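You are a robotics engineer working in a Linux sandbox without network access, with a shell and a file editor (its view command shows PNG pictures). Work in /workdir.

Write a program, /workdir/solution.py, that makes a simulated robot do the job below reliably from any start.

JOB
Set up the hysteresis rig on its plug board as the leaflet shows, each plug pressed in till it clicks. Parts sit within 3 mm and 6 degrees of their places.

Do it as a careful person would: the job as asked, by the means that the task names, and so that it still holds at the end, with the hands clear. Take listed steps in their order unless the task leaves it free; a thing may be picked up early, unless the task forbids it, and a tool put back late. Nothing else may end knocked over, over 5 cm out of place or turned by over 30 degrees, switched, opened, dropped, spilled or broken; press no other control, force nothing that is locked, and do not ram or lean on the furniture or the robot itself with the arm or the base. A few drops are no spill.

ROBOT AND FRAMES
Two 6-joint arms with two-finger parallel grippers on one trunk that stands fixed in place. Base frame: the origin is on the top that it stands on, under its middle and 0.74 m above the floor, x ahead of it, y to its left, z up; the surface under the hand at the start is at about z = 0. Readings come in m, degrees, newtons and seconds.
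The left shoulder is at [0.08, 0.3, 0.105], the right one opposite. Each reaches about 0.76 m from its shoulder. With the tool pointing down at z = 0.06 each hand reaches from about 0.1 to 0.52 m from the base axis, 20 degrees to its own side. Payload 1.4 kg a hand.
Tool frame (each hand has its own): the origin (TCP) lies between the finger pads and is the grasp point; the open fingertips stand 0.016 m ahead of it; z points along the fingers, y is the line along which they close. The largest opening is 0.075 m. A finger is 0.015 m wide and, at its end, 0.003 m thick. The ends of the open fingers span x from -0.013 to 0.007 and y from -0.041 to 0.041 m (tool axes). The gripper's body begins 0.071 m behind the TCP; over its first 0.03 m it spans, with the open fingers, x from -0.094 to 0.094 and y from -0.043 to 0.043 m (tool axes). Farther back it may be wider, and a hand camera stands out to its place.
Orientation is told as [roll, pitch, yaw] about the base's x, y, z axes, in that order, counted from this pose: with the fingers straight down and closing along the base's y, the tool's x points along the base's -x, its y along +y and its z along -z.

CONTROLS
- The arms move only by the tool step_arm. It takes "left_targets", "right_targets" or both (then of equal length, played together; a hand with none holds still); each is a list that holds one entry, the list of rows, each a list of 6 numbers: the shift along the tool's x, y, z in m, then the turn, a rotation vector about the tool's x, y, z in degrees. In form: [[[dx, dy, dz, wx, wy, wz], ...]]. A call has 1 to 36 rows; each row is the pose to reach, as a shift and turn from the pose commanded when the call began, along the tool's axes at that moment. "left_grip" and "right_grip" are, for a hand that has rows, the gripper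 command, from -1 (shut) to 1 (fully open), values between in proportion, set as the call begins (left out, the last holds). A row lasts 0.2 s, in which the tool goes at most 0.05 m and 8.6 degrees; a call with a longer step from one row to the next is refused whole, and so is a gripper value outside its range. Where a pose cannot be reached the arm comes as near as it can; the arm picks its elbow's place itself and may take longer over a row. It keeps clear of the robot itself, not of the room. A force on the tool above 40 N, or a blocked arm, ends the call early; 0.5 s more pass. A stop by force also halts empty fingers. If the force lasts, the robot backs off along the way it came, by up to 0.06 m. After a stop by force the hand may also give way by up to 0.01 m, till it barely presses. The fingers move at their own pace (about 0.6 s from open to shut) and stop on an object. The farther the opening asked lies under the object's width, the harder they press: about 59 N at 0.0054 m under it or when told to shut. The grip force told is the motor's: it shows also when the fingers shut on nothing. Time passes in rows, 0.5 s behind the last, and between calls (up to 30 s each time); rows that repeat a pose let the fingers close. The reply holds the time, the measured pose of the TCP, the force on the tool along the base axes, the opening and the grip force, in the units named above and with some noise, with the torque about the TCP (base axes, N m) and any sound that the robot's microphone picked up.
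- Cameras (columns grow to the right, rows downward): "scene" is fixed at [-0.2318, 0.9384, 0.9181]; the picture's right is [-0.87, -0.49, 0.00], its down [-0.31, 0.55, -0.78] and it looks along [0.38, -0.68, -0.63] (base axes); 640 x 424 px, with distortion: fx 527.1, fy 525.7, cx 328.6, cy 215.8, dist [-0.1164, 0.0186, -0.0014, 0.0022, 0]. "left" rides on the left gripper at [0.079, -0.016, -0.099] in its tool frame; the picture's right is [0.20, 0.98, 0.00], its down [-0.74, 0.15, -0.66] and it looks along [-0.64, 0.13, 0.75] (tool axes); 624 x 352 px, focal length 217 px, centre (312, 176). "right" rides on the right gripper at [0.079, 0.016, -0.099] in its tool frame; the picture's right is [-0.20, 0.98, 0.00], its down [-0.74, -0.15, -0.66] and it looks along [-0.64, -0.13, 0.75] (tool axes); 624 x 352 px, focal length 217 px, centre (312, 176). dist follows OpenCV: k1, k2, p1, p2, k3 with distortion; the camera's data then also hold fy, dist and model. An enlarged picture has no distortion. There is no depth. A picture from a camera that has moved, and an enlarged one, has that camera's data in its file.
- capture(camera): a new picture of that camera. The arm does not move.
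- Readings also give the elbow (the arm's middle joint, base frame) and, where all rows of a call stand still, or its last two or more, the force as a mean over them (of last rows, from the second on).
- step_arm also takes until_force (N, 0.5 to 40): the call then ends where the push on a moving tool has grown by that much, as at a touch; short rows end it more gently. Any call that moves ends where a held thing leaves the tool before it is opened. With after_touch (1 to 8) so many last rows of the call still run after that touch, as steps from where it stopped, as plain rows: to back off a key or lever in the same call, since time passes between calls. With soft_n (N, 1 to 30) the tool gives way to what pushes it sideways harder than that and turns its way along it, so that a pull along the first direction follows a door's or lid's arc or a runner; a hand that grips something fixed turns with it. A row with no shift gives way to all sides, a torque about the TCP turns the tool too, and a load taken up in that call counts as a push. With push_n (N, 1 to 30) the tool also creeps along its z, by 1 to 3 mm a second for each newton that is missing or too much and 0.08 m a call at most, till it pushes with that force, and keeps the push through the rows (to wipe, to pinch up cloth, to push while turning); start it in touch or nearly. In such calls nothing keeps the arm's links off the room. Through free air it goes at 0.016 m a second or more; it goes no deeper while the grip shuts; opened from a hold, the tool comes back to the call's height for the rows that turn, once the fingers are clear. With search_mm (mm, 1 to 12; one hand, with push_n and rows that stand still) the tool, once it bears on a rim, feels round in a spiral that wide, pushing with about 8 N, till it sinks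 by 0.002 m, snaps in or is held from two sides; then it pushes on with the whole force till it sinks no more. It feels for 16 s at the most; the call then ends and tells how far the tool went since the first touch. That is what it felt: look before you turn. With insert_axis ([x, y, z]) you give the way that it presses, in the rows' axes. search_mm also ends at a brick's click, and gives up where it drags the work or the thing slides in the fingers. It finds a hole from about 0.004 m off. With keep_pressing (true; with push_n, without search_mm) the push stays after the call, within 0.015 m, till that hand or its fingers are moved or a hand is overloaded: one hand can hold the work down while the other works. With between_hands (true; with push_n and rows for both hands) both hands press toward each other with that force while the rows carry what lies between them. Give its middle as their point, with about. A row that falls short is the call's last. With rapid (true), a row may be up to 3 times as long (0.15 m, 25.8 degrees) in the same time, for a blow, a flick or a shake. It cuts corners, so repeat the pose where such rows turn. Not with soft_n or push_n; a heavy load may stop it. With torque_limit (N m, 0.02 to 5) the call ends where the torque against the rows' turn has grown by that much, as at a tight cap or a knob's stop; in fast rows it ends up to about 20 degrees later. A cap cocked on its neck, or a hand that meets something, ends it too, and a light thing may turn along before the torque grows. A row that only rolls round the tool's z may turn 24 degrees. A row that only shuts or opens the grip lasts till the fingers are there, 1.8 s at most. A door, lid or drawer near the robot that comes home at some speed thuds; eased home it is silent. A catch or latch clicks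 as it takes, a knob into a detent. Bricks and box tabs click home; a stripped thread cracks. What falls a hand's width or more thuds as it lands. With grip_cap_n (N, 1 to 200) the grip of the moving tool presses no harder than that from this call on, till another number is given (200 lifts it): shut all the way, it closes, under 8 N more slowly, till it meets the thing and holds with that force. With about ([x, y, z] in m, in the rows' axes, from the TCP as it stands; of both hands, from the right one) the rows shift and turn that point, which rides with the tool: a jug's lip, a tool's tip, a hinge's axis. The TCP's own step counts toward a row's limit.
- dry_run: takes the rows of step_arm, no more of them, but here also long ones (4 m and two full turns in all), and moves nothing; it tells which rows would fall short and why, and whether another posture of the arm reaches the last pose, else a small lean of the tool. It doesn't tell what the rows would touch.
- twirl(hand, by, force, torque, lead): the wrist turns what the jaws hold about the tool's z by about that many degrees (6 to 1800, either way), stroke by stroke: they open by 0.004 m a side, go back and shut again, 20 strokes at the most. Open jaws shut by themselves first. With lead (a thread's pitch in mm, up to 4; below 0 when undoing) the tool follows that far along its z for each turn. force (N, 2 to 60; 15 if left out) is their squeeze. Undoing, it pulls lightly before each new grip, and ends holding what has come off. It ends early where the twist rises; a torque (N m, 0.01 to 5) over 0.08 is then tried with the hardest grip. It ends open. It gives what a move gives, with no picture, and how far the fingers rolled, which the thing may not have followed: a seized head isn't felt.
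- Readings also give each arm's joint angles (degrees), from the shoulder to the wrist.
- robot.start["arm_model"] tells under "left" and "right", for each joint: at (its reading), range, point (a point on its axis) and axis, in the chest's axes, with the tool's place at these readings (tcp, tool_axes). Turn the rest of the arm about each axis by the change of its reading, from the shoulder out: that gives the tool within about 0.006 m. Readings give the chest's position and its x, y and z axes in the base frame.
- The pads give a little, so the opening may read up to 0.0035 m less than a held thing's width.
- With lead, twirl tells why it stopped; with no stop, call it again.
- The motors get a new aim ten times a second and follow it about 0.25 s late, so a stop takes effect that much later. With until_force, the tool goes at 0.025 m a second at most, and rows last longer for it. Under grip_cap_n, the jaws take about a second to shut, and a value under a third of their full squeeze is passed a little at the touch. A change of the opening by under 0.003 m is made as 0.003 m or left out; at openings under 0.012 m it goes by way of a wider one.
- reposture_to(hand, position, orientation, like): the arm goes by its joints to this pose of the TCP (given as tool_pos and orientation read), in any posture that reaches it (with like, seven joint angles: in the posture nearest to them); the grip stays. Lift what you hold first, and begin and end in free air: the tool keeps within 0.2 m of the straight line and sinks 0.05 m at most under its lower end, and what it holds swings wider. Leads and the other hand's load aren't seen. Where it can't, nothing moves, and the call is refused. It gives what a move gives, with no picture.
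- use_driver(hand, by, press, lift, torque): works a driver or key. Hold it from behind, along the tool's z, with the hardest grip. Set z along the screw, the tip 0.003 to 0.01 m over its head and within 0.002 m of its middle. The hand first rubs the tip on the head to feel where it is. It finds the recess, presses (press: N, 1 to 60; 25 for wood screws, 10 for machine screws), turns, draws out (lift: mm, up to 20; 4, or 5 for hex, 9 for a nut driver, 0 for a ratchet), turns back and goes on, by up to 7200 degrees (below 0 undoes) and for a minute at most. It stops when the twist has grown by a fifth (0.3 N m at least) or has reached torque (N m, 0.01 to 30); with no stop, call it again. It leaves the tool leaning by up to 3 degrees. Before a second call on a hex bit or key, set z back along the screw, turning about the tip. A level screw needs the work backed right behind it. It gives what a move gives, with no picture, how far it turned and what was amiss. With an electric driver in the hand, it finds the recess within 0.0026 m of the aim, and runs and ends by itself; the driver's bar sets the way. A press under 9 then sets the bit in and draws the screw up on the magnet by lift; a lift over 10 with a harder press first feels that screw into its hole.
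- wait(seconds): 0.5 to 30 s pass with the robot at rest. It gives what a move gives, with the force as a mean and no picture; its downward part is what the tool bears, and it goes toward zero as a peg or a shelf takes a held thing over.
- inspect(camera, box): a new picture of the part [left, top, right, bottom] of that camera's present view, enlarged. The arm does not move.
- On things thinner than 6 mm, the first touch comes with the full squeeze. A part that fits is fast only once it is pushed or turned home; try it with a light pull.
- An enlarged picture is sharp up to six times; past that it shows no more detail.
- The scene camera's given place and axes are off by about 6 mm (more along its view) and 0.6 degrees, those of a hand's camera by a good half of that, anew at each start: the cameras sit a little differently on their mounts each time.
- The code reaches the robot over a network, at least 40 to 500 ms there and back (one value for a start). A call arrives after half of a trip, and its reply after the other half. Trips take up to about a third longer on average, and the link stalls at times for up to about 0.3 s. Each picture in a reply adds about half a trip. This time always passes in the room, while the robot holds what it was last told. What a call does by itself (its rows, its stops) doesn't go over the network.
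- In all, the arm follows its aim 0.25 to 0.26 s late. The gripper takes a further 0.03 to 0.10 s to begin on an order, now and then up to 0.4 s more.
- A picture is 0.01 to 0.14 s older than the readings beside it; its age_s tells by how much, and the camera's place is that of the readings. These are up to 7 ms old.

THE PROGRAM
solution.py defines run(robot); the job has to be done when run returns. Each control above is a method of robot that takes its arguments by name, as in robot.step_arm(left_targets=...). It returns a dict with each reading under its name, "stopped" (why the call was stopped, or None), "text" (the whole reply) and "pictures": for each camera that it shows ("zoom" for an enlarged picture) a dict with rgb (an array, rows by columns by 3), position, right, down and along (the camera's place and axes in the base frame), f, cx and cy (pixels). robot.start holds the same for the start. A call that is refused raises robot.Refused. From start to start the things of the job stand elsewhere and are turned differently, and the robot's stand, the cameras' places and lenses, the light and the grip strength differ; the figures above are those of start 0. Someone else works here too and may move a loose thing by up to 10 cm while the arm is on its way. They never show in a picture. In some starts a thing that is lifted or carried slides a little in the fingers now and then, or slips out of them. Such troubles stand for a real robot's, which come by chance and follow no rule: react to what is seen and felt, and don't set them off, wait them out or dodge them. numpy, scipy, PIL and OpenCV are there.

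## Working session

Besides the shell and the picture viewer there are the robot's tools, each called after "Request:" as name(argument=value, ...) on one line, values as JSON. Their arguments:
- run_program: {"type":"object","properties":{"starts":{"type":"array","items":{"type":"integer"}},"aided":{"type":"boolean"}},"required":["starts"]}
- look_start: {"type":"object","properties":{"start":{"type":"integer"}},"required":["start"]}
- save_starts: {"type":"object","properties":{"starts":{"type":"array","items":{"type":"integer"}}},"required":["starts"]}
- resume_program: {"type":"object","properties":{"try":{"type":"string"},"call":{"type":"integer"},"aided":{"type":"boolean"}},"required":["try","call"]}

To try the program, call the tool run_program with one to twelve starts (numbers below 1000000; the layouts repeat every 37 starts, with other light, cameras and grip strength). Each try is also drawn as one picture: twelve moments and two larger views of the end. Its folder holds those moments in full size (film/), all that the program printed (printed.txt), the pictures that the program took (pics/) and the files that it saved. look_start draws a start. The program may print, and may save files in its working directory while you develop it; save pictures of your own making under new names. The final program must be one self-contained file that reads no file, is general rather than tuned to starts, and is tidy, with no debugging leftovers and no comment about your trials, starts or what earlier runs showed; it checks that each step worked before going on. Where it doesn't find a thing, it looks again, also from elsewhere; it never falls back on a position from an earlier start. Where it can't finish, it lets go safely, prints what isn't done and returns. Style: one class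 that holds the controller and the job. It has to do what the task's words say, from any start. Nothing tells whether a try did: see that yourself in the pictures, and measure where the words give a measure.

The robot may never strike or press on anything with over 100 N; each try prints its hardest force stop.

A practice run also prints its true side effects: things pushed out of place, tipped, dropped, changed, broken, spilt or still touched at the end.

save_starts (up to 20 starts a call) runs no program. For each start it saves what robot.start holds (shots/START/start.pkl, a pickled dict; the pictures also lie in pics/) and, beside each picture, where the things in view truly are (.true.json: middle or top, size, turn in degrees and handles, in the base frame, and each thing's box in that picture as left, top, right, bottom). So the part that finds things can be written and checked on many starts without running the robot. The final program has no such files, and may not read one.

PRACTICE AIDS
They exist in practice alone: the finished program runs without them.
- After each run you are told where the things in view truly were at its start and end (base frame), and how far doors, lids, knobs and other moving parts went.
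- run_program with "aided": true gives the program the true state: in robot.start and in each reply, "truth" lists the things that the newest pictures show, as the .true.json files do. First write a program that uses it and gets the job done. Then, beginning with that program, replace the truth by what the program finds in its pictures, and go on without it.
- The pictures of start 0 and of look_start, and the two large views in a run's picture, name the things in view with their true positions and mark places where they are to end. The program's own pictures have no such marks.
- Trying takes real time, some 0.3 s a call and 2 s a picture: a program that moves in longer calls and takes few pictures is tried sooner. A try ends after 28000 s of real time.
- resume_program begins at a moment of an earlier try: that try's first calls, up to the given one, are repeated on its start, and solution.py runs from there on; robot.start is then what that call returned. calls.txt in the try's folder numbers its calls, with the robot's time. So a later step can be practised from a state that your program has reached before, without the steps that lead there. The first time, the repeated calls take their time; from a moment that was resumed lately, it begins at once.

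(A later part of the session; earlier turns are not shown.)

View /workdir/viz/f.png

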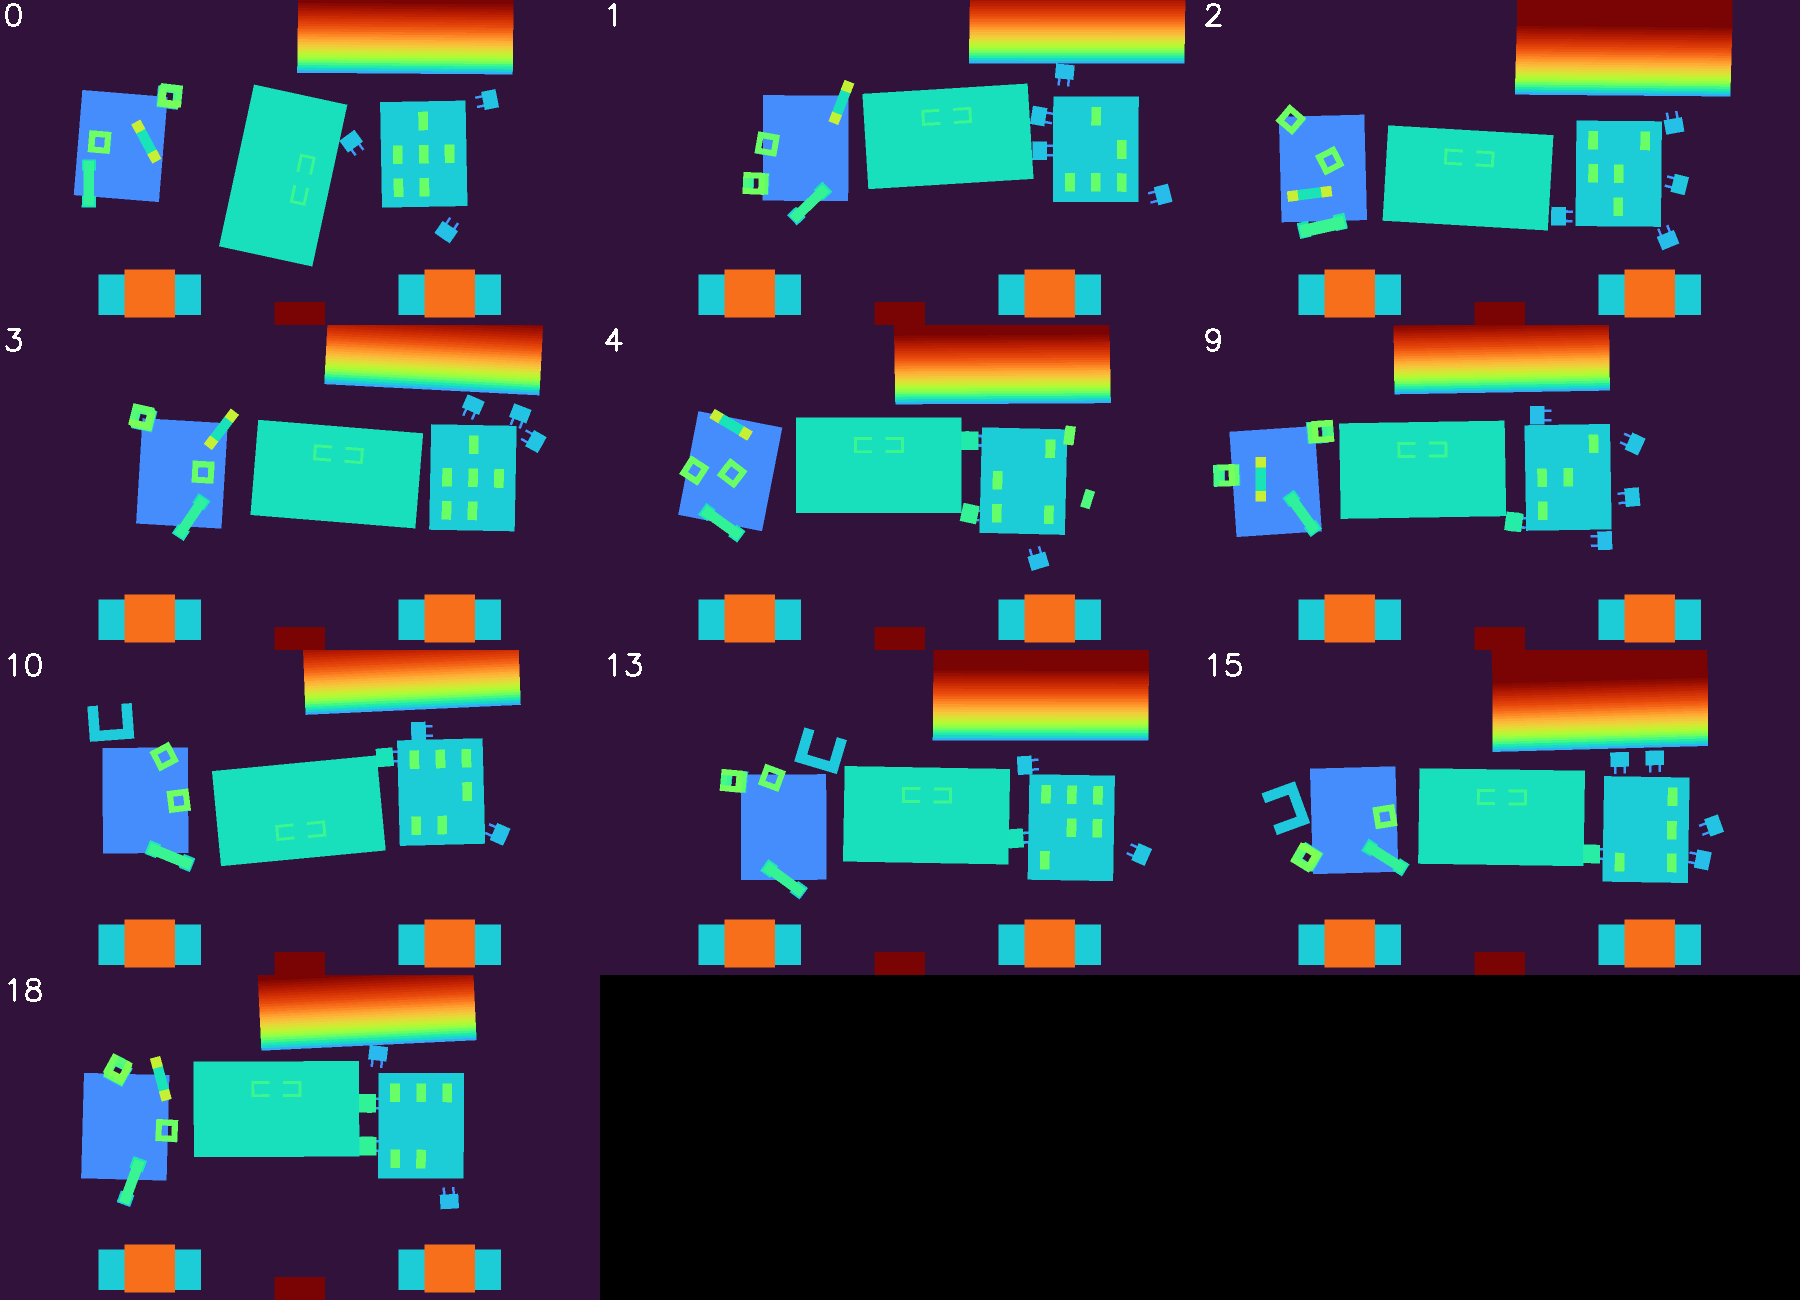

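```bash
cd /workdir; ls; ls src dev data; wc -l src/*.py
```

```text
data
dev
pics
runs
shots
solution.py
src
start0
viz
data:
cal0.pkl
cal1.pkl
cal10.pkl
cal11.pkl
cal13.pkl
cal15.pkl
cal18.pkl
cal2.pkl
cal3.pkl
cal4.pkl
cal9.pkl
col.pkl
fac11.pkl
sg0.pkl
sg1.pkl
sg10.pkl
sg13.pkl
sg15.pkl
sg18.pkl
sg2.pkl
sg3.pkl
sg4.pkl
sg9.pkl
state1.py
th0.pkl
th1.pkl
th10.pkl
th13.pkl
th15.pkl
th18.pkl
th2.pkl
th3.pkl
th4.pkl
th9.pkl

dev:
base.py
build.sh
e1.py
fitarm.py
kin.py
l1.py
lib.py
mkstate.py
mont.py
p1.py
p2.py
pnp.py
r1.py
rect.py
t1.py
t10.py
t11.py
t12.py
t13.py
t14.py
t15.py
t16.py
t17.py
t18.py
t19.py
t2.py
t20.py
t21.py
t22.py
t23.py
t3.py
t4.py
t5.py
t6.py
t7.py
t8.py
t9.py
v1.py
v2.py
v3.py
v4.py
v5.py
v6.py
v7.py
v8.py
x1.py
x2.py
x3.py

src:
a_geom.py
b_shapes.py
c_vision.py
d_calib.py
e_find.py
f_plan.py
  142 src/a_geom.py
  206 src/b_shapes.py
  188 src/c_vision.py
   56 src/d_calib.py
  239 src/e_find.py
  188 src/f_plan.py
 1019 total
```

```bash
cd /workdir; cat src/a_geom.py src/b_shapes.py
```

```text
"""Sets up the hysteresis rig on its plug board.

Poses are 4 x 4 matrices in the table's frame, in metres; shapes are written in millimetres and angles in degrees.
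"""
import itertools
from types import SimpleNamespace as Record

import cv2
import numpy as np
from scipy.spatial import ConvexHull
from scipy.spatial.transform import Rotation

MM = 1e-3
DEG = np.pi / 180
HANDS = ("left", "right")
SIDE = {"left": 1, "right": -1}
OTHER = {"left": "right", "right": "left"}


# ---------------------------------------------------------------- poses

def shift(x=0.0, y=0.0, z=0.0):
    pose = np.eye(4)
    pose[:3, 3] = x, y, z
    return pose


def turn(axis, degrees):
    """Rotation about axis 0, 1 or 2; an array of angles gives an array of poses."""
    angle = np.asarray(degrees, float) * DEG
    pose = np.zeros(angle.shape + (4, 4))
    i, j = (axis + 1) % 3, (axis + 2) % 3
    pose[..., axis, axis] = pose[..., 3, 3] = 1
    pose[..., i, i] = pose[..., j, j] = np.cos(angle)
    pose[..., j, i] = np.sin(angle)
    pose[..., i, j] = -np.sin(angle)
    return pose


def inverse(pose):
    return np.linalg.inv(pose)


def pose_of(twist):
    """Pose from a shift and a rotation vector."""
    pose = shift(*twist[:3])
    pose[:3, :3] = cv2.Rodrigues(np.array(twist[3:], float))[0]
    return pose


def twist_of(pose):
    return np.r_[pose[:3, 3], Rotation.from_matrix(pose[:3, :3]).as_rotvec()]


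def apart(a, b):
    """Distance and angle between two poses."""
    twist = twist_of(inverse(a) @ b)
    return np.linalg.norm(twist[:3]), np.linalg.norm(twist[3:]) / DEG


def carry(pose, points):
    return points @ np.swapaxes(pose[..., :3, :3], -1, -2) + pose[..., None, :3, 3]


def unit(vectors):
    return vectors / (np.linalg.norm(vectors, axis=-1, keepdims=True) + 1e-12)


def stiffness(millimetres, degrees):
    """Information matrix of a pose from its standard deviations, given for all axes or for each."""
    return np.diag(np.r_[np.ones(3) * millimetres * MM, np.ones(3) * degrees * DEG] ** -2.0)


def loosened(information, slack):
    """What is left of a measurement's information when its viewpoint has this slack (an information matrix)."""
    return information - information @ np.linalg.solve(information + slack, information)


DOWN = turn(1, 180)


# ---------------------------------------------------------------- the arms

UPPER_ARM, FOREARM, FOREARM_BEND, WRIST, HAND, CRANK = 0.264, 0.2523, 13.77, 0.0739, 0.1666, 0.043
JOINT_LOW = np.array([-100, -85, 8, -88, -88, -118.0])
JOINT_HIGH = np.array([100, 110, 170, 88, 88, 118.0])
LINK_MASSES = ((1, 1.2, 0.13), (2, 1.0, 0.125), (3, 0.45, 0.06), (4, 0.4, 0.03), (5, 0.7, 0.075))


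def arm_root(hand):
    return np.array([0.06, 0.3 * SIDE[hand], 0.105])


def link_poses(hand, joints):
    """Poses of the six links and of the tool."""
    q = np.moveaxis(np.asarray(joints, float), -1, 0)
    steps = (shift(*arm_root(hand)) @ turn(2, q[0]), shift(x=0.02) @ turn(1, q[1]),
             shift(z=UPPER_ARM) @ turn(1, q[2] - FOREARM_BEND), shift(z=FOREARM) @ turn(1, q[3] + FOREARM_BEND),
             shift(z=WRIST) @ turn(0, q[4]), turn(2, -q[5]), shift(CRANK, 0, HAND))
    return list(itertools.accumulate(steps, np.matmul))


def forward(hand, joints):
    return link_poses(hand, joints)[-1]


def backward(hand, tool):
    """Joint angles for one tool pose or many; NaN where the arm is too short."""
    wrist = tool[..., :3, 3] - HAND * tool[..., :3, 2] - CRANK * tool[..., :3, 0] - arm_root(hand)
    swing = np.arctan2(wrist[..., 1], wrist[..., 0]) / DEG
    local = turn(2, -swing) @ tool
    lean = -np.arcsin(np.clip(local[..., 1, 2], -1, 1)) / DEG
    pitch = np.arctan2(local[..., 0, 2], local[..., 2, 2]) % (2 * np.pi)
    rest = turn(0, -lean) @ turn(1, -pitch / DEG) @ local
    roll = -np.arctan2(rest[..., 1, 0], rest[..., 0, 0]) / DEG
    out = np.hypot(wrist[..., 0], wrist[..., 1]) - 0.02 - WRIST * np.sin(pitch)
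    up = wrist[..., 2] - WRIST * np.cos(pitch)
    cosine = (out ** 2 + up ** 2 - UPPER_ARM ** 2 - FOREARM ** 2) / (2 * UPPER_ARM * FOREARM)
    bend = np.arccos(np.where(abs(cosine) < 1, cosine, np.nan))
    shoulder = (np.arctan2(out, up) - np.arctan2(FOREARM * np.sin(bend), UPPER_ARM + FOREARM * np.cos(bend))) / DEG
    elbow = bend / DEG + FOREARM_BEND
    return np.stack([swing, shoulder, elbow, pitch / DEG - shoulder - elbow, lean, roll], -1)


def joint_room(joints):
    """Degrees left to the nearest joint limit; a nearly straight elbow counts as one."""
    room = np.minimum(joints - JOINT_LOW, JOINT_HIGH - joints)
    room[..., 2] = np.minimum(room[..., 2], joints[..., 2] - FOREARM_BEND - 14)
    return np.nan_to_num(room.min(-1), nan=-99)


def gravity_torques(hand, joints):
    links = link_poses(hand, joints)
    torques = np.zeros(np.shape(joints))
    for joint, column in ((1, 1), (2, 1), (3, 1), (4, 0)):
        axis = links[joint][..., :3, column]
        for link, mass, along in LINK_MASSES[joint - 1:]:
            lever = links[link][..., :3, 3] + along * links[link][..., :3, 2] - links[joint][..., :3, 3]
            torques[..., joint] += 9.81 * mass * (axis[..., 1] * lever[..., 0] - axis[..., 0] * lever[..., 1])
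    return torques


# ---------------------------------------------------------------- shapes

TABLE_COLOUR = np.array([0.86, 1.0, 0.945])
# Tones are redness, yellowness and brightness, once the camera's colour cast is taken out.
PALETTE = {"table": [(-0.14, -0.02, 0.78), (-0.14, -0.02, 0.55), (-0.15, 0, 0.36)],
           "white": [(0, 0.01, 1), (0, 0, 0.75), (0.01, 0.02, 0.56), (0.07, 0.13, 0.55)],
           "dark": [(-0.01, -0.03, 0.15), (-0.03, -0.06, 0.38), (0.1, 0.2, 0.16), (-0.09, 0, 0.2), (0.04, 0.08, 0.27)],
           "wood": [(0.12, 0.26, 0.92), (0.17, 0.36, 0.85), (0.17, 0.36, 0.6), (0.16, 0.33, 0.4)],
           "yellow": [(0.1, 0.6, 0.85), (0.14, 0.9, 0.8), (0.2, 1.3, 0.6), (0.12, 0.8, 0.45), (0.22, 1.1, 0.45)],
           "orange": [(0.45, 0.55, 0.9), (0.58, 0.8, 0.85), (0.67, 1, 0.6), (0.56, 0.75, 0.5), (0.38, 0.53, 0.5), (0.42, 0.5, 0.25)],
           "green": [(-0.4, 0.05, 0.7), (-0.65, 0.1, 0.5), (-0.45, 0.27, 0.3), (-0.4, 0.1, 0.35)],
           "red": [(0.6, 0.28, 0.85), (0.85, 0.47, 0.75), (1, 0.6, 0.55), (0.72, 0.42, 0.4)],
           "blue": [(-0.22, -0.45, 0.8), (-0.4, -0.75, 0.75), (-0.3, -0.6, 0.35)]}
LABEL = {name: index for index, name in enumerate([*PALETTE, "unseen", "metal", "paper"])}
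CORNERS = np.array(list(itertools.product((-1, 1), repeat=3)), float)
OUTLINE, CREASE, DARK_INSIDE, DARK_LINE = range(4)


def convex(points):
    """A convex solid as its corners and outward planes."""
    points = np.array(points, float)
    return Record(corners=points, planes=np.unique(ConvexHull(points).equations.round(6), axis=0))


def placed(solids, pose):
    back = inverse(pose)
    return [Record(corners=carry(pose, s.corners), planes=s.planes @ back) for s in solids]


def clearance(points, solids):
    """How far each point lies outside of the nearest solid (a lower bound, negative inside)."""
    result = np.full(points.shape[:-1], 1.0)
    low, high = points.reshape(-1, 3).min(0) - 0.03, points.reshape(-1, 3).max(0) + 0.03
    for solid in solids:
        a, b = solid.corners.min(0), solid.corners.max(0)
        if (a > high).any() or (b < low).any():
            continue
        near = ((points > a - 0.03) & (points < b + 0.03)).all(-1)
        result[near] = np.minimum(result[near], (points[near] @ solid.planes[:, :3].T + solid.planes[:, 3]).max(-1))
    return result


def hidden(eye, points, solids, margin=0.0, short=0.0):
    """Which points cannot be seen from the eye; the solids grow by margin and the sight lines stop short."""
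    result = np.zeros(len(points), bool)
    rays = points - eye
    length = np.linalg.norm(rays, axis=1)
    rays = rays / length[:, None]
    for solid in solids:
        middle = solid.corners.mean(0)
        radius = np.linalg.norm(solid.corners - middle, axis=1).max() + 2 * max(margin, 0)
        along = rays @ (middle - eye)
        near = np.flatnonzero(((middle - eye) @ (middle - eye) - along ** 2 < radius ** 2)
                              & (along - radius < length) & ~result)
        if len(near):
            height = solid.planes[:, :3] @ eye + solid.planes[:, 3] - margin
            slope = rays[near] @ solid.planes[:, :3].T + 1e-12
            enter = np.where(slope < 0, -height / slope, 0.004).max(1)
            leave = np.where(slope > 0, -height / slope, 9).min(1)
            result[near] = enter < np.minimum(leave, length[near] - short)
    return result


def stroke(path, kind, step=4.0):
    """Marks along a printed line or colour border; the dark side of a border is on the left."""
    marks = []
    for a, b in zip(np.array(path[:-1], float), np.array(path[1:], float)):
        count = max(1, round(np.linalg.norm(b - a) / step))
        marks += [np.r_[(a + (b - a) * (i + 0.5) / count) * MM, unit(b - a), kind] for i in range(count)]
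    return marks


def dot(x, y, z, radius):
    return [np.r_[np.array([x + radius * np.cos(a), y + radius * np.sin(a), z]) * MM, -np.sin(a), np.cos(a), 0, DARK_INSIDE]
            for a in np.arange(8) * np.pi / 4]


def spread_out(points, count):
    """The indices of so many of the points, as far from one another as can be."""
    chosen, distance = [], np.full(len(points), 9.0)
    for _ in range(count):
        chosen.append(distance.argmax())
        distance = np.minimum(distance, np.linalg.norm(points - points[chosen[-1]], axis=1))
    return np.array(chosen)


def build(blocks, marks=(), step=2.5, probed_above=-99):
    """A shape from blocks (x0, x1, y0, y1, z0, z1, edge radius, colour) and marks printed on faces that look up."""
    spans = np.sort(np.array([b[:6] for b in blocks], float).reshape(-1, 3, 2), axis=2) * MM
    middles, halves = spans.mean(2), (spans[..., 1] - spans[..., 0]) / 2
    solids = [convex(m + h * CORNERS) for m, h in zip(middles, halves)]
    edges, colours = [], []
    for middle, half, block in zip(middles, halves, blocks):
        radius = block[6] * MM
        for axis, s, t in itertools.product(range(3), (-1, 1), (-1, 1)):
            along, a, b = np.eye(3)[axis], s * np.eye(3)[(axis + 1) % 3], t * np.eye(3)[(axis + 2) % 3]
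            length = 2 * (half[axis] - radius)
            count = round(length / (step * MM))
            for i in range(count):
                point = middle + (a + b) * half + along * length * ((i + 0.5) / count - 0.5)
                probes = point + 0.2 * MM * np.array([a - b, b - a, a + b])
                if (abs(probes[:, None] - middles) < halves).all(2).any():
                    continue
                edges.append(np.r_[point - (a + b) * radius, along, a, b, radius])
                colours.append(LABEL[block[7]])
    edges, colours = np.array(edges), np.array(colours)
    outward = edges[:, 6:9] + edges[:, 9:12]
    skin = edges[:, :3] + outward * edges[:, 12:]
    plain = colours == colours[0]
    probes = np.flatnonzero(plain & (skin[:, 2] > probed_above * MM))
    probes = probes[spread_out(skin[probes], 36)]
    return Record(solids=solids, edges=edges, colours=colours, marks=np.array(marks).reshape(-1, 7), skin=skin,
                  outline=np.concatenate([skin[spread_out(skin, 70)]] + [s.corners for s in solids]),
                  inner=skin[probes] - outward[probes] * 1.5 * MM, outer=skin[probes] + outward[probes] * 3.5 * MM,
                  half=np.ptp(skin[plain], axis=0) / 2, middle=(skin[plain].min(0) + skin[plain].max(0)) / 2)


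BOARD_TOP, BLOCK_TOP, TRAY_TOP = 26, 20, 8
SOCKETS = {"link": [(-92, 40), (92, 40), (-60, -52), (0, -52), (60, -52)],
           "white": [(-140, 40)], "yellow": [(-120, -52)], "orange": [(140, 40)], "green": [(120, -52)]}
COILS = {"red": -34, "blue": 34}
CRADLE_Y = 40
BLOCK_SOCKETS = list(itertools.product((-52, 0, 52), (-66, 0, 66)))


def board_shape():
    z = BOARD_TOP
    blocks = [(-165, 165, -95, 95, 10, z, 0, "white")]
    wires = [[(-116, -61.5), (-64, -61.5)], [(-56, -61.5), (-4, -61.5)], [(4, -42.5), (56, -42.5)], [(64, -61.5), (116, -61.5)]]
    marks = []
    for s in (-1, 1):
        blocks += [(s * 44.7, s * 49.5, 24.5, 55.5, z, 38, 0, "dark"), (s * 14, s * 44.7, 24.5, 29.3, z, 38, 0, "dark"),
                   (s * 14, s * 44.7, 50.7, 55.5, z, 38, 0, "dark")]
        wires += [[(s * x, y) for x, y in wire] for wire in (
            [(140, 54), (140, 72), (157, 72), (157, -15), (120, -15), (120, -38)], [(88, 49.5), (56, 49.5)],
            [(136, 30.5), (96, 30.5)], [(34, 18), (34, -5), (60, -5), (60, -38)])]
    for wire in wires:
        marks += stroke([(x, y, z) for x, y in wire], DARK_LINE)
    for x, y in sum(SOCKETS.values(), []):
        marks += dot(x, y - 9.5, z, 2.1) + dot(x, y + 9.5, z, 2.1)
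    return build(blocks, marks, step=5)


def block_shape():
    marks = [m for x, y in BLOCK_SOCKETS for d in (-9.5, 9.5) for m in dot(x, y + d, BLOCK_TOP, 2.3)]
    return build([(-85, 85, -105, 105, 0, BLOCK_TOP, 1, "wood")], marks, step=5)


def plug_shape(colour):
    pins = [(-2, 2, y - 2, y + 2, -14, 0, 1.9, "metal") for y in (-9.5, 9.5)]
    bar = [(-1.25, 1.25, -11.1, 11.1, 28, 28.25, 0, "white")] if colour == "dark" else []
    return build([(-9, 9, -18, 18, 0, 28, 1.7, colour)] + pins + bar, step=2)


def coil_shape(colour):
    blocks = []
    for z0, z1, outer, tint in ((-20, -16.6, 21.5, colour), (-16.6, 16.6, 20.3, "metal"), (16.6, 20, 21.5, colour)):
        for s in (-1, 1):
            blocks += [(-outer, outer, s * 10.6, s * outer, z0, z1, 0, tint), (s * 10.6, s * outer, -10.6, 10.6, z0, z1, 0, tint)]
    return build(blocks, probed_above=19)


def core_shape():
    return build([(-44, 44, -10, 10, 0, 20, 0.4, "dark")] + [(s * 24, s * 44, -10, 10, 20, 70, 0.4, "dark") for s in (-1, 1)])


def yoke_shape():
    blocks = [(-44, 44, -10, 10, 0, 20, 0.4, "dark")]
    for s in (-1, 1):
        blocks += [(s * 44, s * 47.8, -13.8, 13.8, -7, 12, 0.7, "dark")]
        blocks += [(s * 26, s * 44, t * 10, t * 13.8, -7, 12, 0.7, "dark") for t in (-1, 1)]
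    return build(blocks)


def leaflet_shape():
    lines = [[(x, -145, 0), (x, 118, 0)] for x in (-103, -2, 100)] + [[(-203, y, 0), (200, y, 0)] for y in (-13.5, 118.5)]
    return build([(-212, 212, -152.5, 152.5, -4, 0, 0, "white")], sum((stroke(line, DARK_LINE, 12) for line in lines), []), step=8)


SHAPES = {"board": board_shape(), "leaflet": leaflet_shape(), "block": block_shape(), "tray": build([(-85, 85, -105, 105, 0, TRAY_TOP, 2.8, "wood")], step=5),
          "link": plug_shape("dark"), "core": core_shape(), "yoke": yoke_shape(),
          **{colour: plug_shape(colour) for colour in ("white", "yellow", "orange", "green")},
          **{colour: coil_shape(colour) for colour in ("red", "blue")}}


def finger_solids(side):
    """A finger whose pad lies at y = 0, from its cross-sections (z, back edge, thickness)."""
    sections = ((16, -5, 3), (-14, -32, 8), (-38, -57, 17.5), (-53, -94, 23), (-69, -94, 25))
    return [convex([np.array([x, side * y, z]) * MM for z, back, thick in pair for x in (back, 7) for y in (0, thick)])
            for pair in zip(sections, sections[1:])]


def cuboid(x0, x1, y0, y1, z0, z1):
    return convex(np.array(list(itertools.product((x0, x1), (y0, y1), (z0, z1)))) * MM)


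FINGERS = {side: finger_solids(side) for side in (-1, 1)}
PALM = [cuboid(-94, 7, -43, 43, -90, -60), cuboid(-94, -14, -29, 29, -195, -90)]
CAMERA = {hand: [cuboid(68, 97, -16 * s - 14, -16 * s + 14, -123, -94)] for hand, s in SIDE.items()}
STALK = {hand: [cuboid(-14, 68, -8 * s - 12, -8 * s + 12, -124, -104)] for hand, s in SIDE.items()}


def gripper_solids(width):
    return placed(FINGERS[-1], shift(y=-width / 2)) + placed(FINGERS[1], shift(y=width / 2)) + PALM
```

```bash
cd /workdir; cat src/f_plan.py; cat dev/p1.py dev/p2.py
```

```text
# ---------------------------------------------------------------- free room

MAP_LOW, MAP_CELL, MAP_SIZE = np.array([-0.3, -1.0]), MM, (1200, 2000)


def surface(solids, spacing):
    """Points on the surfaces of convex solids, about so far apart."""
    points = []
    for solid in solids:
        for triangle in solid.corners[ConvexHull(solid.corners).simplices]:
            count = int(np.linalg.norm(triangle - np.roll(triangle, 1, 0), axis=1).max() / spacing * 2) + 1
            points += [np.array([i, j, count - i - j]) @ triangle / count for i in range(count + 1) for j in range(count + 1 - i)]
    points = np.array(points)
    kept = list(np.unique(np.concatenate([s.corners for s in solids]).round(5), axis=0))
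    distance = np.linalg.norm(points[:, None] - kept, axis=2).min(1)
    while distance.max() > spacing * 0.75:
        kept.append(points[distance.argmax()])
        distance = np.minimum(distance, np.linalg.norm(points - kept[-1], axis=1))
    return np.array(kept)


FINGER_POINTS = np.r_[surface(FINGERS[1][:1], 8 * MM), surface(FINGERS[1][1:], 20 * MM)]
BODY_POINTS = {hand: np.r_[surface(PALM[:1], 30 * MM), surface(PALM[1:], 45 * MM), surface(CAMERA[hand] + STALK[hand], 22 * MM)]
               for hand in HANDS}
LINK_SOLIDS = {1: cuboid(-38, 38, -42, 42, -40, 300), 2: cuboid(-85, 32, -36, 36, -30, 280), 3: cuboid(-97, 35, -36, 36, 10, 105)}
LINK_POINTS = {link: surface([solid], 60 * MM) for link, solid in LINK_SOLIDS.items()}
FIXTURES = [cuboid(-120, 45, -50, 50, 0, 400)] + [cuboid(20, 100, 300 * s - 102, 300 * s + 102, 0, 20) for s in (-1, 1)] + [
    cuboid(15, 110, 300 * s - 50, 300 * s + 50, 0, 150) for s in (-1, 1)]


def gripper_points(hand, width):
    finger = FINGER_POINTS + (0, width / 2, 0)
    return np.r_[finger, finger * (1, -1, 1), BODY_POINTS[hand]]


def arm_solids(hand, joints, width):
    links = link_poses(hand, joints)
    return (sum((placed([solid], links[link]) for link, solid in LINK_SOLIDS.items()), [])
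            + placed(gripper_solids(width) + CAMERA[hand] + STALK[hand], links[-1]))


def height_map(solids):
    """The height of the tallest solid over each cell of the table."""
    heights = np.zeros(MAP_SIZE, np.float32)
    for solid in sorted(solids, key=lambda solid: solid.corners[:, 2].max()):
        cells = ((solid.corners[:, :2] - MAP_LOW) / MAP_CELL * 16)[:, ::-1].round().astype(np.int32)
        cv2.fillConvexPoly(heights, cv2.convexHull(cells), float(solid.corners[:, 2].max()), shift=4)
    return heights


def widened(heights, margin):
    size = 2 * round(margin / MAP_CELL) + 1
    return cv2.dilate(heights, np.ones((size, size), np.uint8)) + margin


def headroom(heights, points):
    """How far the points lie above the map, at the least, for each set of points."""
    cells = np.clip((points[..., :2] - MAP_LOW) / MAP_CELL + 0.5, 0, np.array(MAP_SIZE) - 1).astype(np.int32)
    return (points[..., 2] - heights[cells[..., 0], cells[..., 1]]).min(-1)


def leaflet_solids(pose):
    """The leaning leaflet as a flight of steps, with the room behind it."""
    return placed([cuboid(-215, 215, y, y + 10.2, -6, 1) for y in np.arange(-153, 153, 10.2)] + [cuboid(-215, 215, 150, 153, -130, 0)], pose)


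def cloth_heights(colours, solids):
    """Mounds over the large coloured patches that no known thing explains."""
    cells = FLOOR_PLAN.size // 2
    share = colours.shares[:cells, [LABEL[name] for name in ("blue", "yellow", "red", "green")]].max(1)
    covered = ((share > 0.6) & (clearance(colours.points[:cells], solids) > 0.012)).reshape(FLOOR_PLAN.shape[:2]).astype(np.uint8)
    covered = cv2.morphologyEx(cv2.morphologyEx(covered, cv2.MORPH_CLOSE, np.ones((3, 3))), cv2.MORPH_OPEN, np.ones((7, 7)))
    inside = cv2.distanceTransform(covered, cv2.DIST_L2, 3) * CELL
    corner = (FLOOR_PLAN[0, 0] - MAP_LOW) / MAP_CELL
    scale = np.array([[CELL / MAP_CELL, 0, corner[1]], [0, CELL / MAP_CELL, corner[0]]])
    return cv2.warpAffine(np.minimum(1.5 * inside, 0.1), scale, MAP_SIZE[::-1])


def arm_is_clear(heights, hand, joints, tool_points):
    """For each row of joint angles: is the arm, with these points of the tool's frame, above the map and off itself?"""
    links = link_poses(hand, joints)
    points = carry(links[-1], tool_points)
    upper_arm = abs(carry(inverse(links[1]), points[:, ::3]) - (0, 0, 0.13)) < (0.055, 0.055, 0.19)
    return ((headroom(heights, points) > 0) & (headroom(heights, carry(links[3], LINK_POINTS[3])) > 0)
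            & (headroom(heights, carry(links[2], LINK_POINTS[2])) > 0) & ~upper_arm.all(2).any(1))


def route(near_map, far_map, hand, start, goal, tool_points, rng):
    """Joint waypoints to the goal that keep well above the map, and just above it close to both ends; or None."""
    ends = forward(hand, np.array([start, goal]))

    def free(a, b):
        joints = np.linspace(a, b, int(abs(b - a).max() / 1.5) + 3)[1:]
        probes = carry(forward(hand, joints), tool_points[::40])
        close = np.linalg.norm(probes[:, None] - carry(ends, tool_points[::40]), axis=3).max(2).min(1) < 0.04
        return all(arm_is_clear(heights, hand, joints[rows], tool_points).all()
                   for heights, rows in ((near_map, close), (far_map, ~close)) if rows.any())

    def length(*joints):
        return sum(np.linalg.norm((b - a) * (1, 1.5, 1, 0.6, 0.5, 0.3)) for a, b in zip(joints, joints[1:]))

    if free(start, goal):
        return [goal]
    for spread in (3, 8, 20):
        vias = start + rng.uniform(-0.3, 1.3, (90, 1)).clip(0, 1) * (goal - start) + rng.normal(0, spread, (90, 6))
        vias[:, 1:3] -= rng.uniform(0, 12 + spread, (90, 1)) * (1, 0.3)
        vias = vias.clip(JOINT_LOW + 4, JOINT_HIGH - 4)
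        vias = vias[(joint_room(vias) > 3) & arm_is_clear(far_map, hand, vias, tool_points)]
        firsts, lasts = [via for via in vias if free(start, via)], [via for via in vias if free(via, goal)]
        for a, b in sorted(itertools.product(firsts, lasts), key=lambda pair: length(start, *pair, goal))[:150]:
            if free(a, b):
                return [a, b, goal]
    return None


# ---------------------------------------------------------------- grasps and transfers

FINGER_GAP = 5 * MM
BACK_OFF = 0.045
ENTRY = {"core": 12 * MM, "yoke": 7 * MM, **dict.fromkeys(COILS, 50 * MM), **dict.fromkeys(SOCKETS, 14 * MM)}
# A grip is the axis along which the fingers close, the point that they close on, the width, the depths and a cost.
PLUG_GRIPS = [(0, (0, 0, 14.5), 18, (6.5, 10), 0), (1, (0, 0, 14.5), 36, (6.5, 10, 13.5), 0.1)]
COIL_GRIPS = [(axis, (0, 0, 8), 43, (4, 10), 0) for axis in (0, 1)]
GRIPS = {**dict.fromkeys(SOCKETS, PLUG_GRIPS), **dict.fromkeys(COILS, COIL_GRIPS),
         "core": [(1, (0, 0, 13), 20, (9,), 0), (2, (0, 0, 10), 20, (9,), 0.5)]
         + [(axis, (x, 0, 53), 20, (5, 9, 13), 0.6) for axis in (0, 1) for x in (-34, 34)],
         "yoke": [(1, (0, 0, 11), 20, (6, 10), 0), (2, (0, 0, 10), 20, (6, 10), 0.3)]}


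def grasps_of(kind):
    """The tool's poses in the part's frame in which the hand fits round it, with their widths and costs."""
    rows = []
    for axis, point, width, depths, cost in GRIPS[kind]:
        closing = (turn(2, -90), np.eye(4), turn(0, 90))[axis]
        points = np.concatenate([gripper_points(hand, width * MM + 2 * FINGER_GAP) for hand in HANDS])
        for depth, angle, flip in itertools.product(depths, range(0, 360, 10), (0, 180)):
            tool = shift(*np.array(point) * MM) @ closing @ turn(1, angle) @ turn(2, flip) @ shift(z=-depth * MM)
            if clearance(carry(tool, points), SHAPES[kind].solids).min() > 3 * MM:
                rows.append((tool, width * MM, cost + 0.05 * (depth - depths[0])))
    return Record(**dict(zip(("tool", "width", "cost"), map(np.array, zip(*rows)))))


def handling_costs(maps, arm, hand, grasps, poses, lifts):
    """What it costs to take up or set down a part in each pose with each grasp; infinite where it cannot be done."""
    costs = np.full((len(poses), len(grasps.tool)), np.inf)
    downward = -poses[:, 2, :3] @ grasps.tool[:, :3, 2].T
    for width in np.unique(grasps.width):
        i, j = np.nonzero((downward > 0.55) & (grasps.width == width))
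        tools = poses[i] @ grasps.tool[j]
        points = gripper_points(hand, width + 2 * FINGER_GAP)
        keep = headroom(maps[0], carry(tools, points[::9])) > 0
        i, j, tools = i[keep], j[keep], tools[keep]
        lifted = tools.copy()
        lifted[:, 2, 3] += lifts[i]
        joints = backward(hand, inverse(arm.stand) @ np.array([tools, lifted, tools @ shift(z=-BACK_OFF)])) - arm.offset
        room = joint_room(joints).min(0)
        keep = (room > 3) & (abs(joints - joints[0]).max((0, 2)) < 45)
        for stage in (0, 2):
            keep[keep] = arm_is_clear(maps[0], hand, joints[stage, keep], points)
        i, j, tools, room = i[keep], j[keep], tools[keep], room[keep]
        cramped = sum(headroom(heights, carry(tools, points)) < 0 for heights in maps[1:])
        costs[i, j] = 1 + grasps.cost[j] + (1 - downward[i, j]) + 0.06 * np.maximum(12 - room, 0) + 0.35 * cramped
    return costs


def resting_places(kind, heights, centre, count, rng):
    """Poses in which the part can be set down on flat, free ground: near the centre or between the arms."""
    shape = SHAPES[kind]
    rests = UPRIGHTS[[2, 2, 4] if kind in SOCKETS else [0, 0, 4] if kind == "core" else [0]]
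    trials = 8 * count
    spots = np.where(rng.random((trials, 1)) < 0.5, rng.normal(centre[:2], 0.13, (trials, 2)), rng.normal((0.28, 0), 0.1, (trials, 2)))
    poses = turn(2, rng.uniform(0, 360, trials)) @ rests[rng.integers(0, len(rests), trials)] @ shift(*-shape.middle)
    poses[:, :2, 3] += spots
    around = carry(poses, shape.middle + (shape.outline - shape.middle) + 9 * MM * np.sign(shape.outline - shape.middle))
    cells = np.clip((around[..., :2] - MAP_LOW) / MAP_CELL, 0, np.array(MAP_SIZE) - 1).astype(int)
    ground = heights[cells[..., 0], cells[..., 1]]
    level = np.isin((ground[:, 0] / MM).round(), (0, TRAY_TOP, BOARD_TOP)) & (np.ptp(ground, axis=1) < 0.1 * MM)
    poses[:, 2, 3] += ground[:, 0] - carry(poses, shape.outline)[..., 2].min(1)
    return poses[level & (abs(spots - (0.3, 0)) < (0.17, 0.5)).all(1)][:count]


def costs_to_go(costs, goals, extra):
    """From each pose, the least cost of the transfers to one of the first poses, which are the goals."""
    to_go = np.where(np.arange(len(costs)) < goals, 0, np.inf)
    for _ in range(4):
        held = (costs + (to_go + extra)[:, None]).min(0)
        to_go = np.minimum(to_go, (costs + held).min(1))
    return to_go, held
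exec(open('/workdir/dev/t8.py').read())
rng=np.random.default_rng(0);t0=time.time();GR={k:grasps_of(k) for k in('link','red','core','yoke')};print({k:len(g.tool) for k,g in GR.items()},time.time()-t0)
GR.update({k:GR['link'] for k in SOCKETS},blue=GR['red'])
def goals_of(kind):
    if kind in SOCKETS: return [shift(x*MM,y*MM,.026) for x,y in SOCKETS[kind]]
    return [shift(COILS.get(kind,0)*MM,.04,.026+{'core':0,'yoke':.07}.get(kind,.04))]
for s in ([int(a) for a in sys.argv[1:]] or STARTS):
    c=pickle.load(open(f'data/cal{s}.pkl','rb'));t=pickle.load(open(f'data/th{s}.pkl','rb'));sl=c['slabs'];parts=t['things'];arms={h:arm_errors(c['er'],h) for h in HANDS};out=[];t0=time.time()
    for p in parts: p.done=False
    def plan(part,goal,count):
        solids=FIXTURES+leaflet_solids(sl['leaflet'])+[x for n in('board','block','tray') for x in placed(SHAPES[n].solids,sl[n])]+[x for p in parts if p is not part for x in placed(SHAPES[p.kind].solids,p.pose)]
        H=height_map(solids);maps=[widened(H,m*MM) for m in(1,3,6)]
        G=[sl['board']@goal@turn(2,a) for a in range(0,360,90 if part.kind in COILS else 180)]
        seats=[x@turn(2,a) for x in plug_seats(sl)[:9] for a in(0,180) if count and part.kind in SOCKETS and all(apart(x,p.pose)[0]>.03 for p in parts if p is not part)]
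        rest=list(resting_places(part.kind,H,middle_of(part),count,rng)) if count else []
        P=np.array(G+seats+rest+[part.pose]);lifts=np.full(len(P),.03);lifts[:len(G)]=ENTRY[part.kind]+.018
        C=np.concatenate([handling_costs(maps,arms[h],h,GR[part.kind],P,lifts) for h in HANDS],1)
        extra=np.r_[np.zeros(len(G)),np.full(len(seats),1.),np.full(len(rest),.5),np.inf]
        V,held=costs_to_go(C,len(G),extra);i=len(P)-1;txt=''
        if not np.isfinite(V[-1]): return np.inf,f'[start {np.isfinite(C[-1]).sum()} goal {np.isfinite(C[:len(G)]).sum()}]'
        while i>=len(G):
            g=(C[i]+held).argmin();n=len(GR[part.kind].tool);T=GR[part.kind].tool[g%n];k=(C[:,g]+V+extra).argmin()
            tl=lambda i:round(np.degrees(np.arccos(np.clip(-(P[i]@T)[2,2],-1,1))))
            txt+=f"{'LR'[g//n]}{'xyz'[abs(T[:3,1]).argmax()]}{tl(i)}/{tl(k)}"+('' if k<len(G) else 'S ' if k<len(G)+len(seats) else '_ ');i=k
        return V[-1],txt
    for step in(['link'],['white','yellow','orange','green'],['core'],['red'],['blue'],['yoke']):
        todo=[(k,g) for k in step for g in goals_of(k)];todo.sort(key=lambda e:-np.linalg.norm((sl['board']@e[1])[:2,3]-arm_root('right')[:2]))
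        for k,g in todo:
            cands=[p for p in parts if p.kind==k and not p.done]
            if not cands: continue
            for count in(0,250,800):
                res=[plan(p,g,count) for p in cands];b=int(np.argmin([r[0] for r in res]))
                if np.isfinite(res[b][0]): break
            p=cands[b];out.append(f"{k[:3]}{'^'*p.seated}:{res[b][0]:.1f} {res[b][1]}");p.pose=sl['board']@g;p.done=True
    print(s,round(time.time()-t0),' | '.join(out),flush=True)
exec(open('/workdir/dev/t8.py').read())
GR={k:grasps_of(k) for k in('link','red','core','yoke')};GR.update({k:GR['link'] for k in SOCKETS},blue=GR['red']);ims=[]
for s in STARTS:
    c=pickle.load(open(f'data/cal{s}.pkl','rb'));t=pickle.load(open(f'data/th{s}.pkl','rb'));sl=c['slabs'];parts=t['things'];arms={h:arm_errors(c['er'],h) for h in HANDS}
    base=FIXTURES+leaflet_solids(sl['leaflet'])+[x for n in('board','block','tray') for x in placed(SHAPES[n].solids,sl[n])]
    H=height_map(base+[x for p in parts for x in placed(SHAPES[p.kind].solids,p.pose)]);im=cv2.applyColorMap((np.sqrt(H[300:950,400:1600]/.25).clip(0,1)*255).astype('u1'),cv2.COLORMAP_TURBO)[::-1,::-1];ims.append(cv2.resize(im,None,fx=.5,fy=.5,interpolation=cv2.INTER_AREA));cv2.putText(ims[-1],str(s),(3,25),0,1,(255,255,255),2)
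    for part in parts:
        if part.seated or part.kind in('red','blue','yoke'): continue
        h='left' if part.kind=='core' else 'right';g=GR[part.kind]
        H=widened(height_map(base+[x for p in parts if p is not part for x in placed(SHAPES[p.kind].solids,p.pose)]),MM)
        T=part.pose@g.tool;ok=T[:,2,2]<-.55;n=[ok.sum()]
        pts=np.array([carry(t,gripper_points(h,w+.01)) for t,w in zip(T,g.width)])
        ok&=pts[...,2].min(1)>.001;n.append(ok.sum());ok&=headroom(H,pts)>0;n.append(ok.sum())
        for X in(T,shift(z=.03)@T,T@shift(z=-.045)): ok&=joint_room(joints_for(arms[h],h,X))>3;n.append(ok.sum())
        C=handling_costs([H],arms[h],h,g,part.pose[None],np.array([.03]));n.append(np.isfinite(C).sum())
        if n[-1]<6: print(s,part.kind,(middle_of(part)*1000).round(),part.pose[:3,2].round(1),np.array(n))
mont(ims,3,'f')
```

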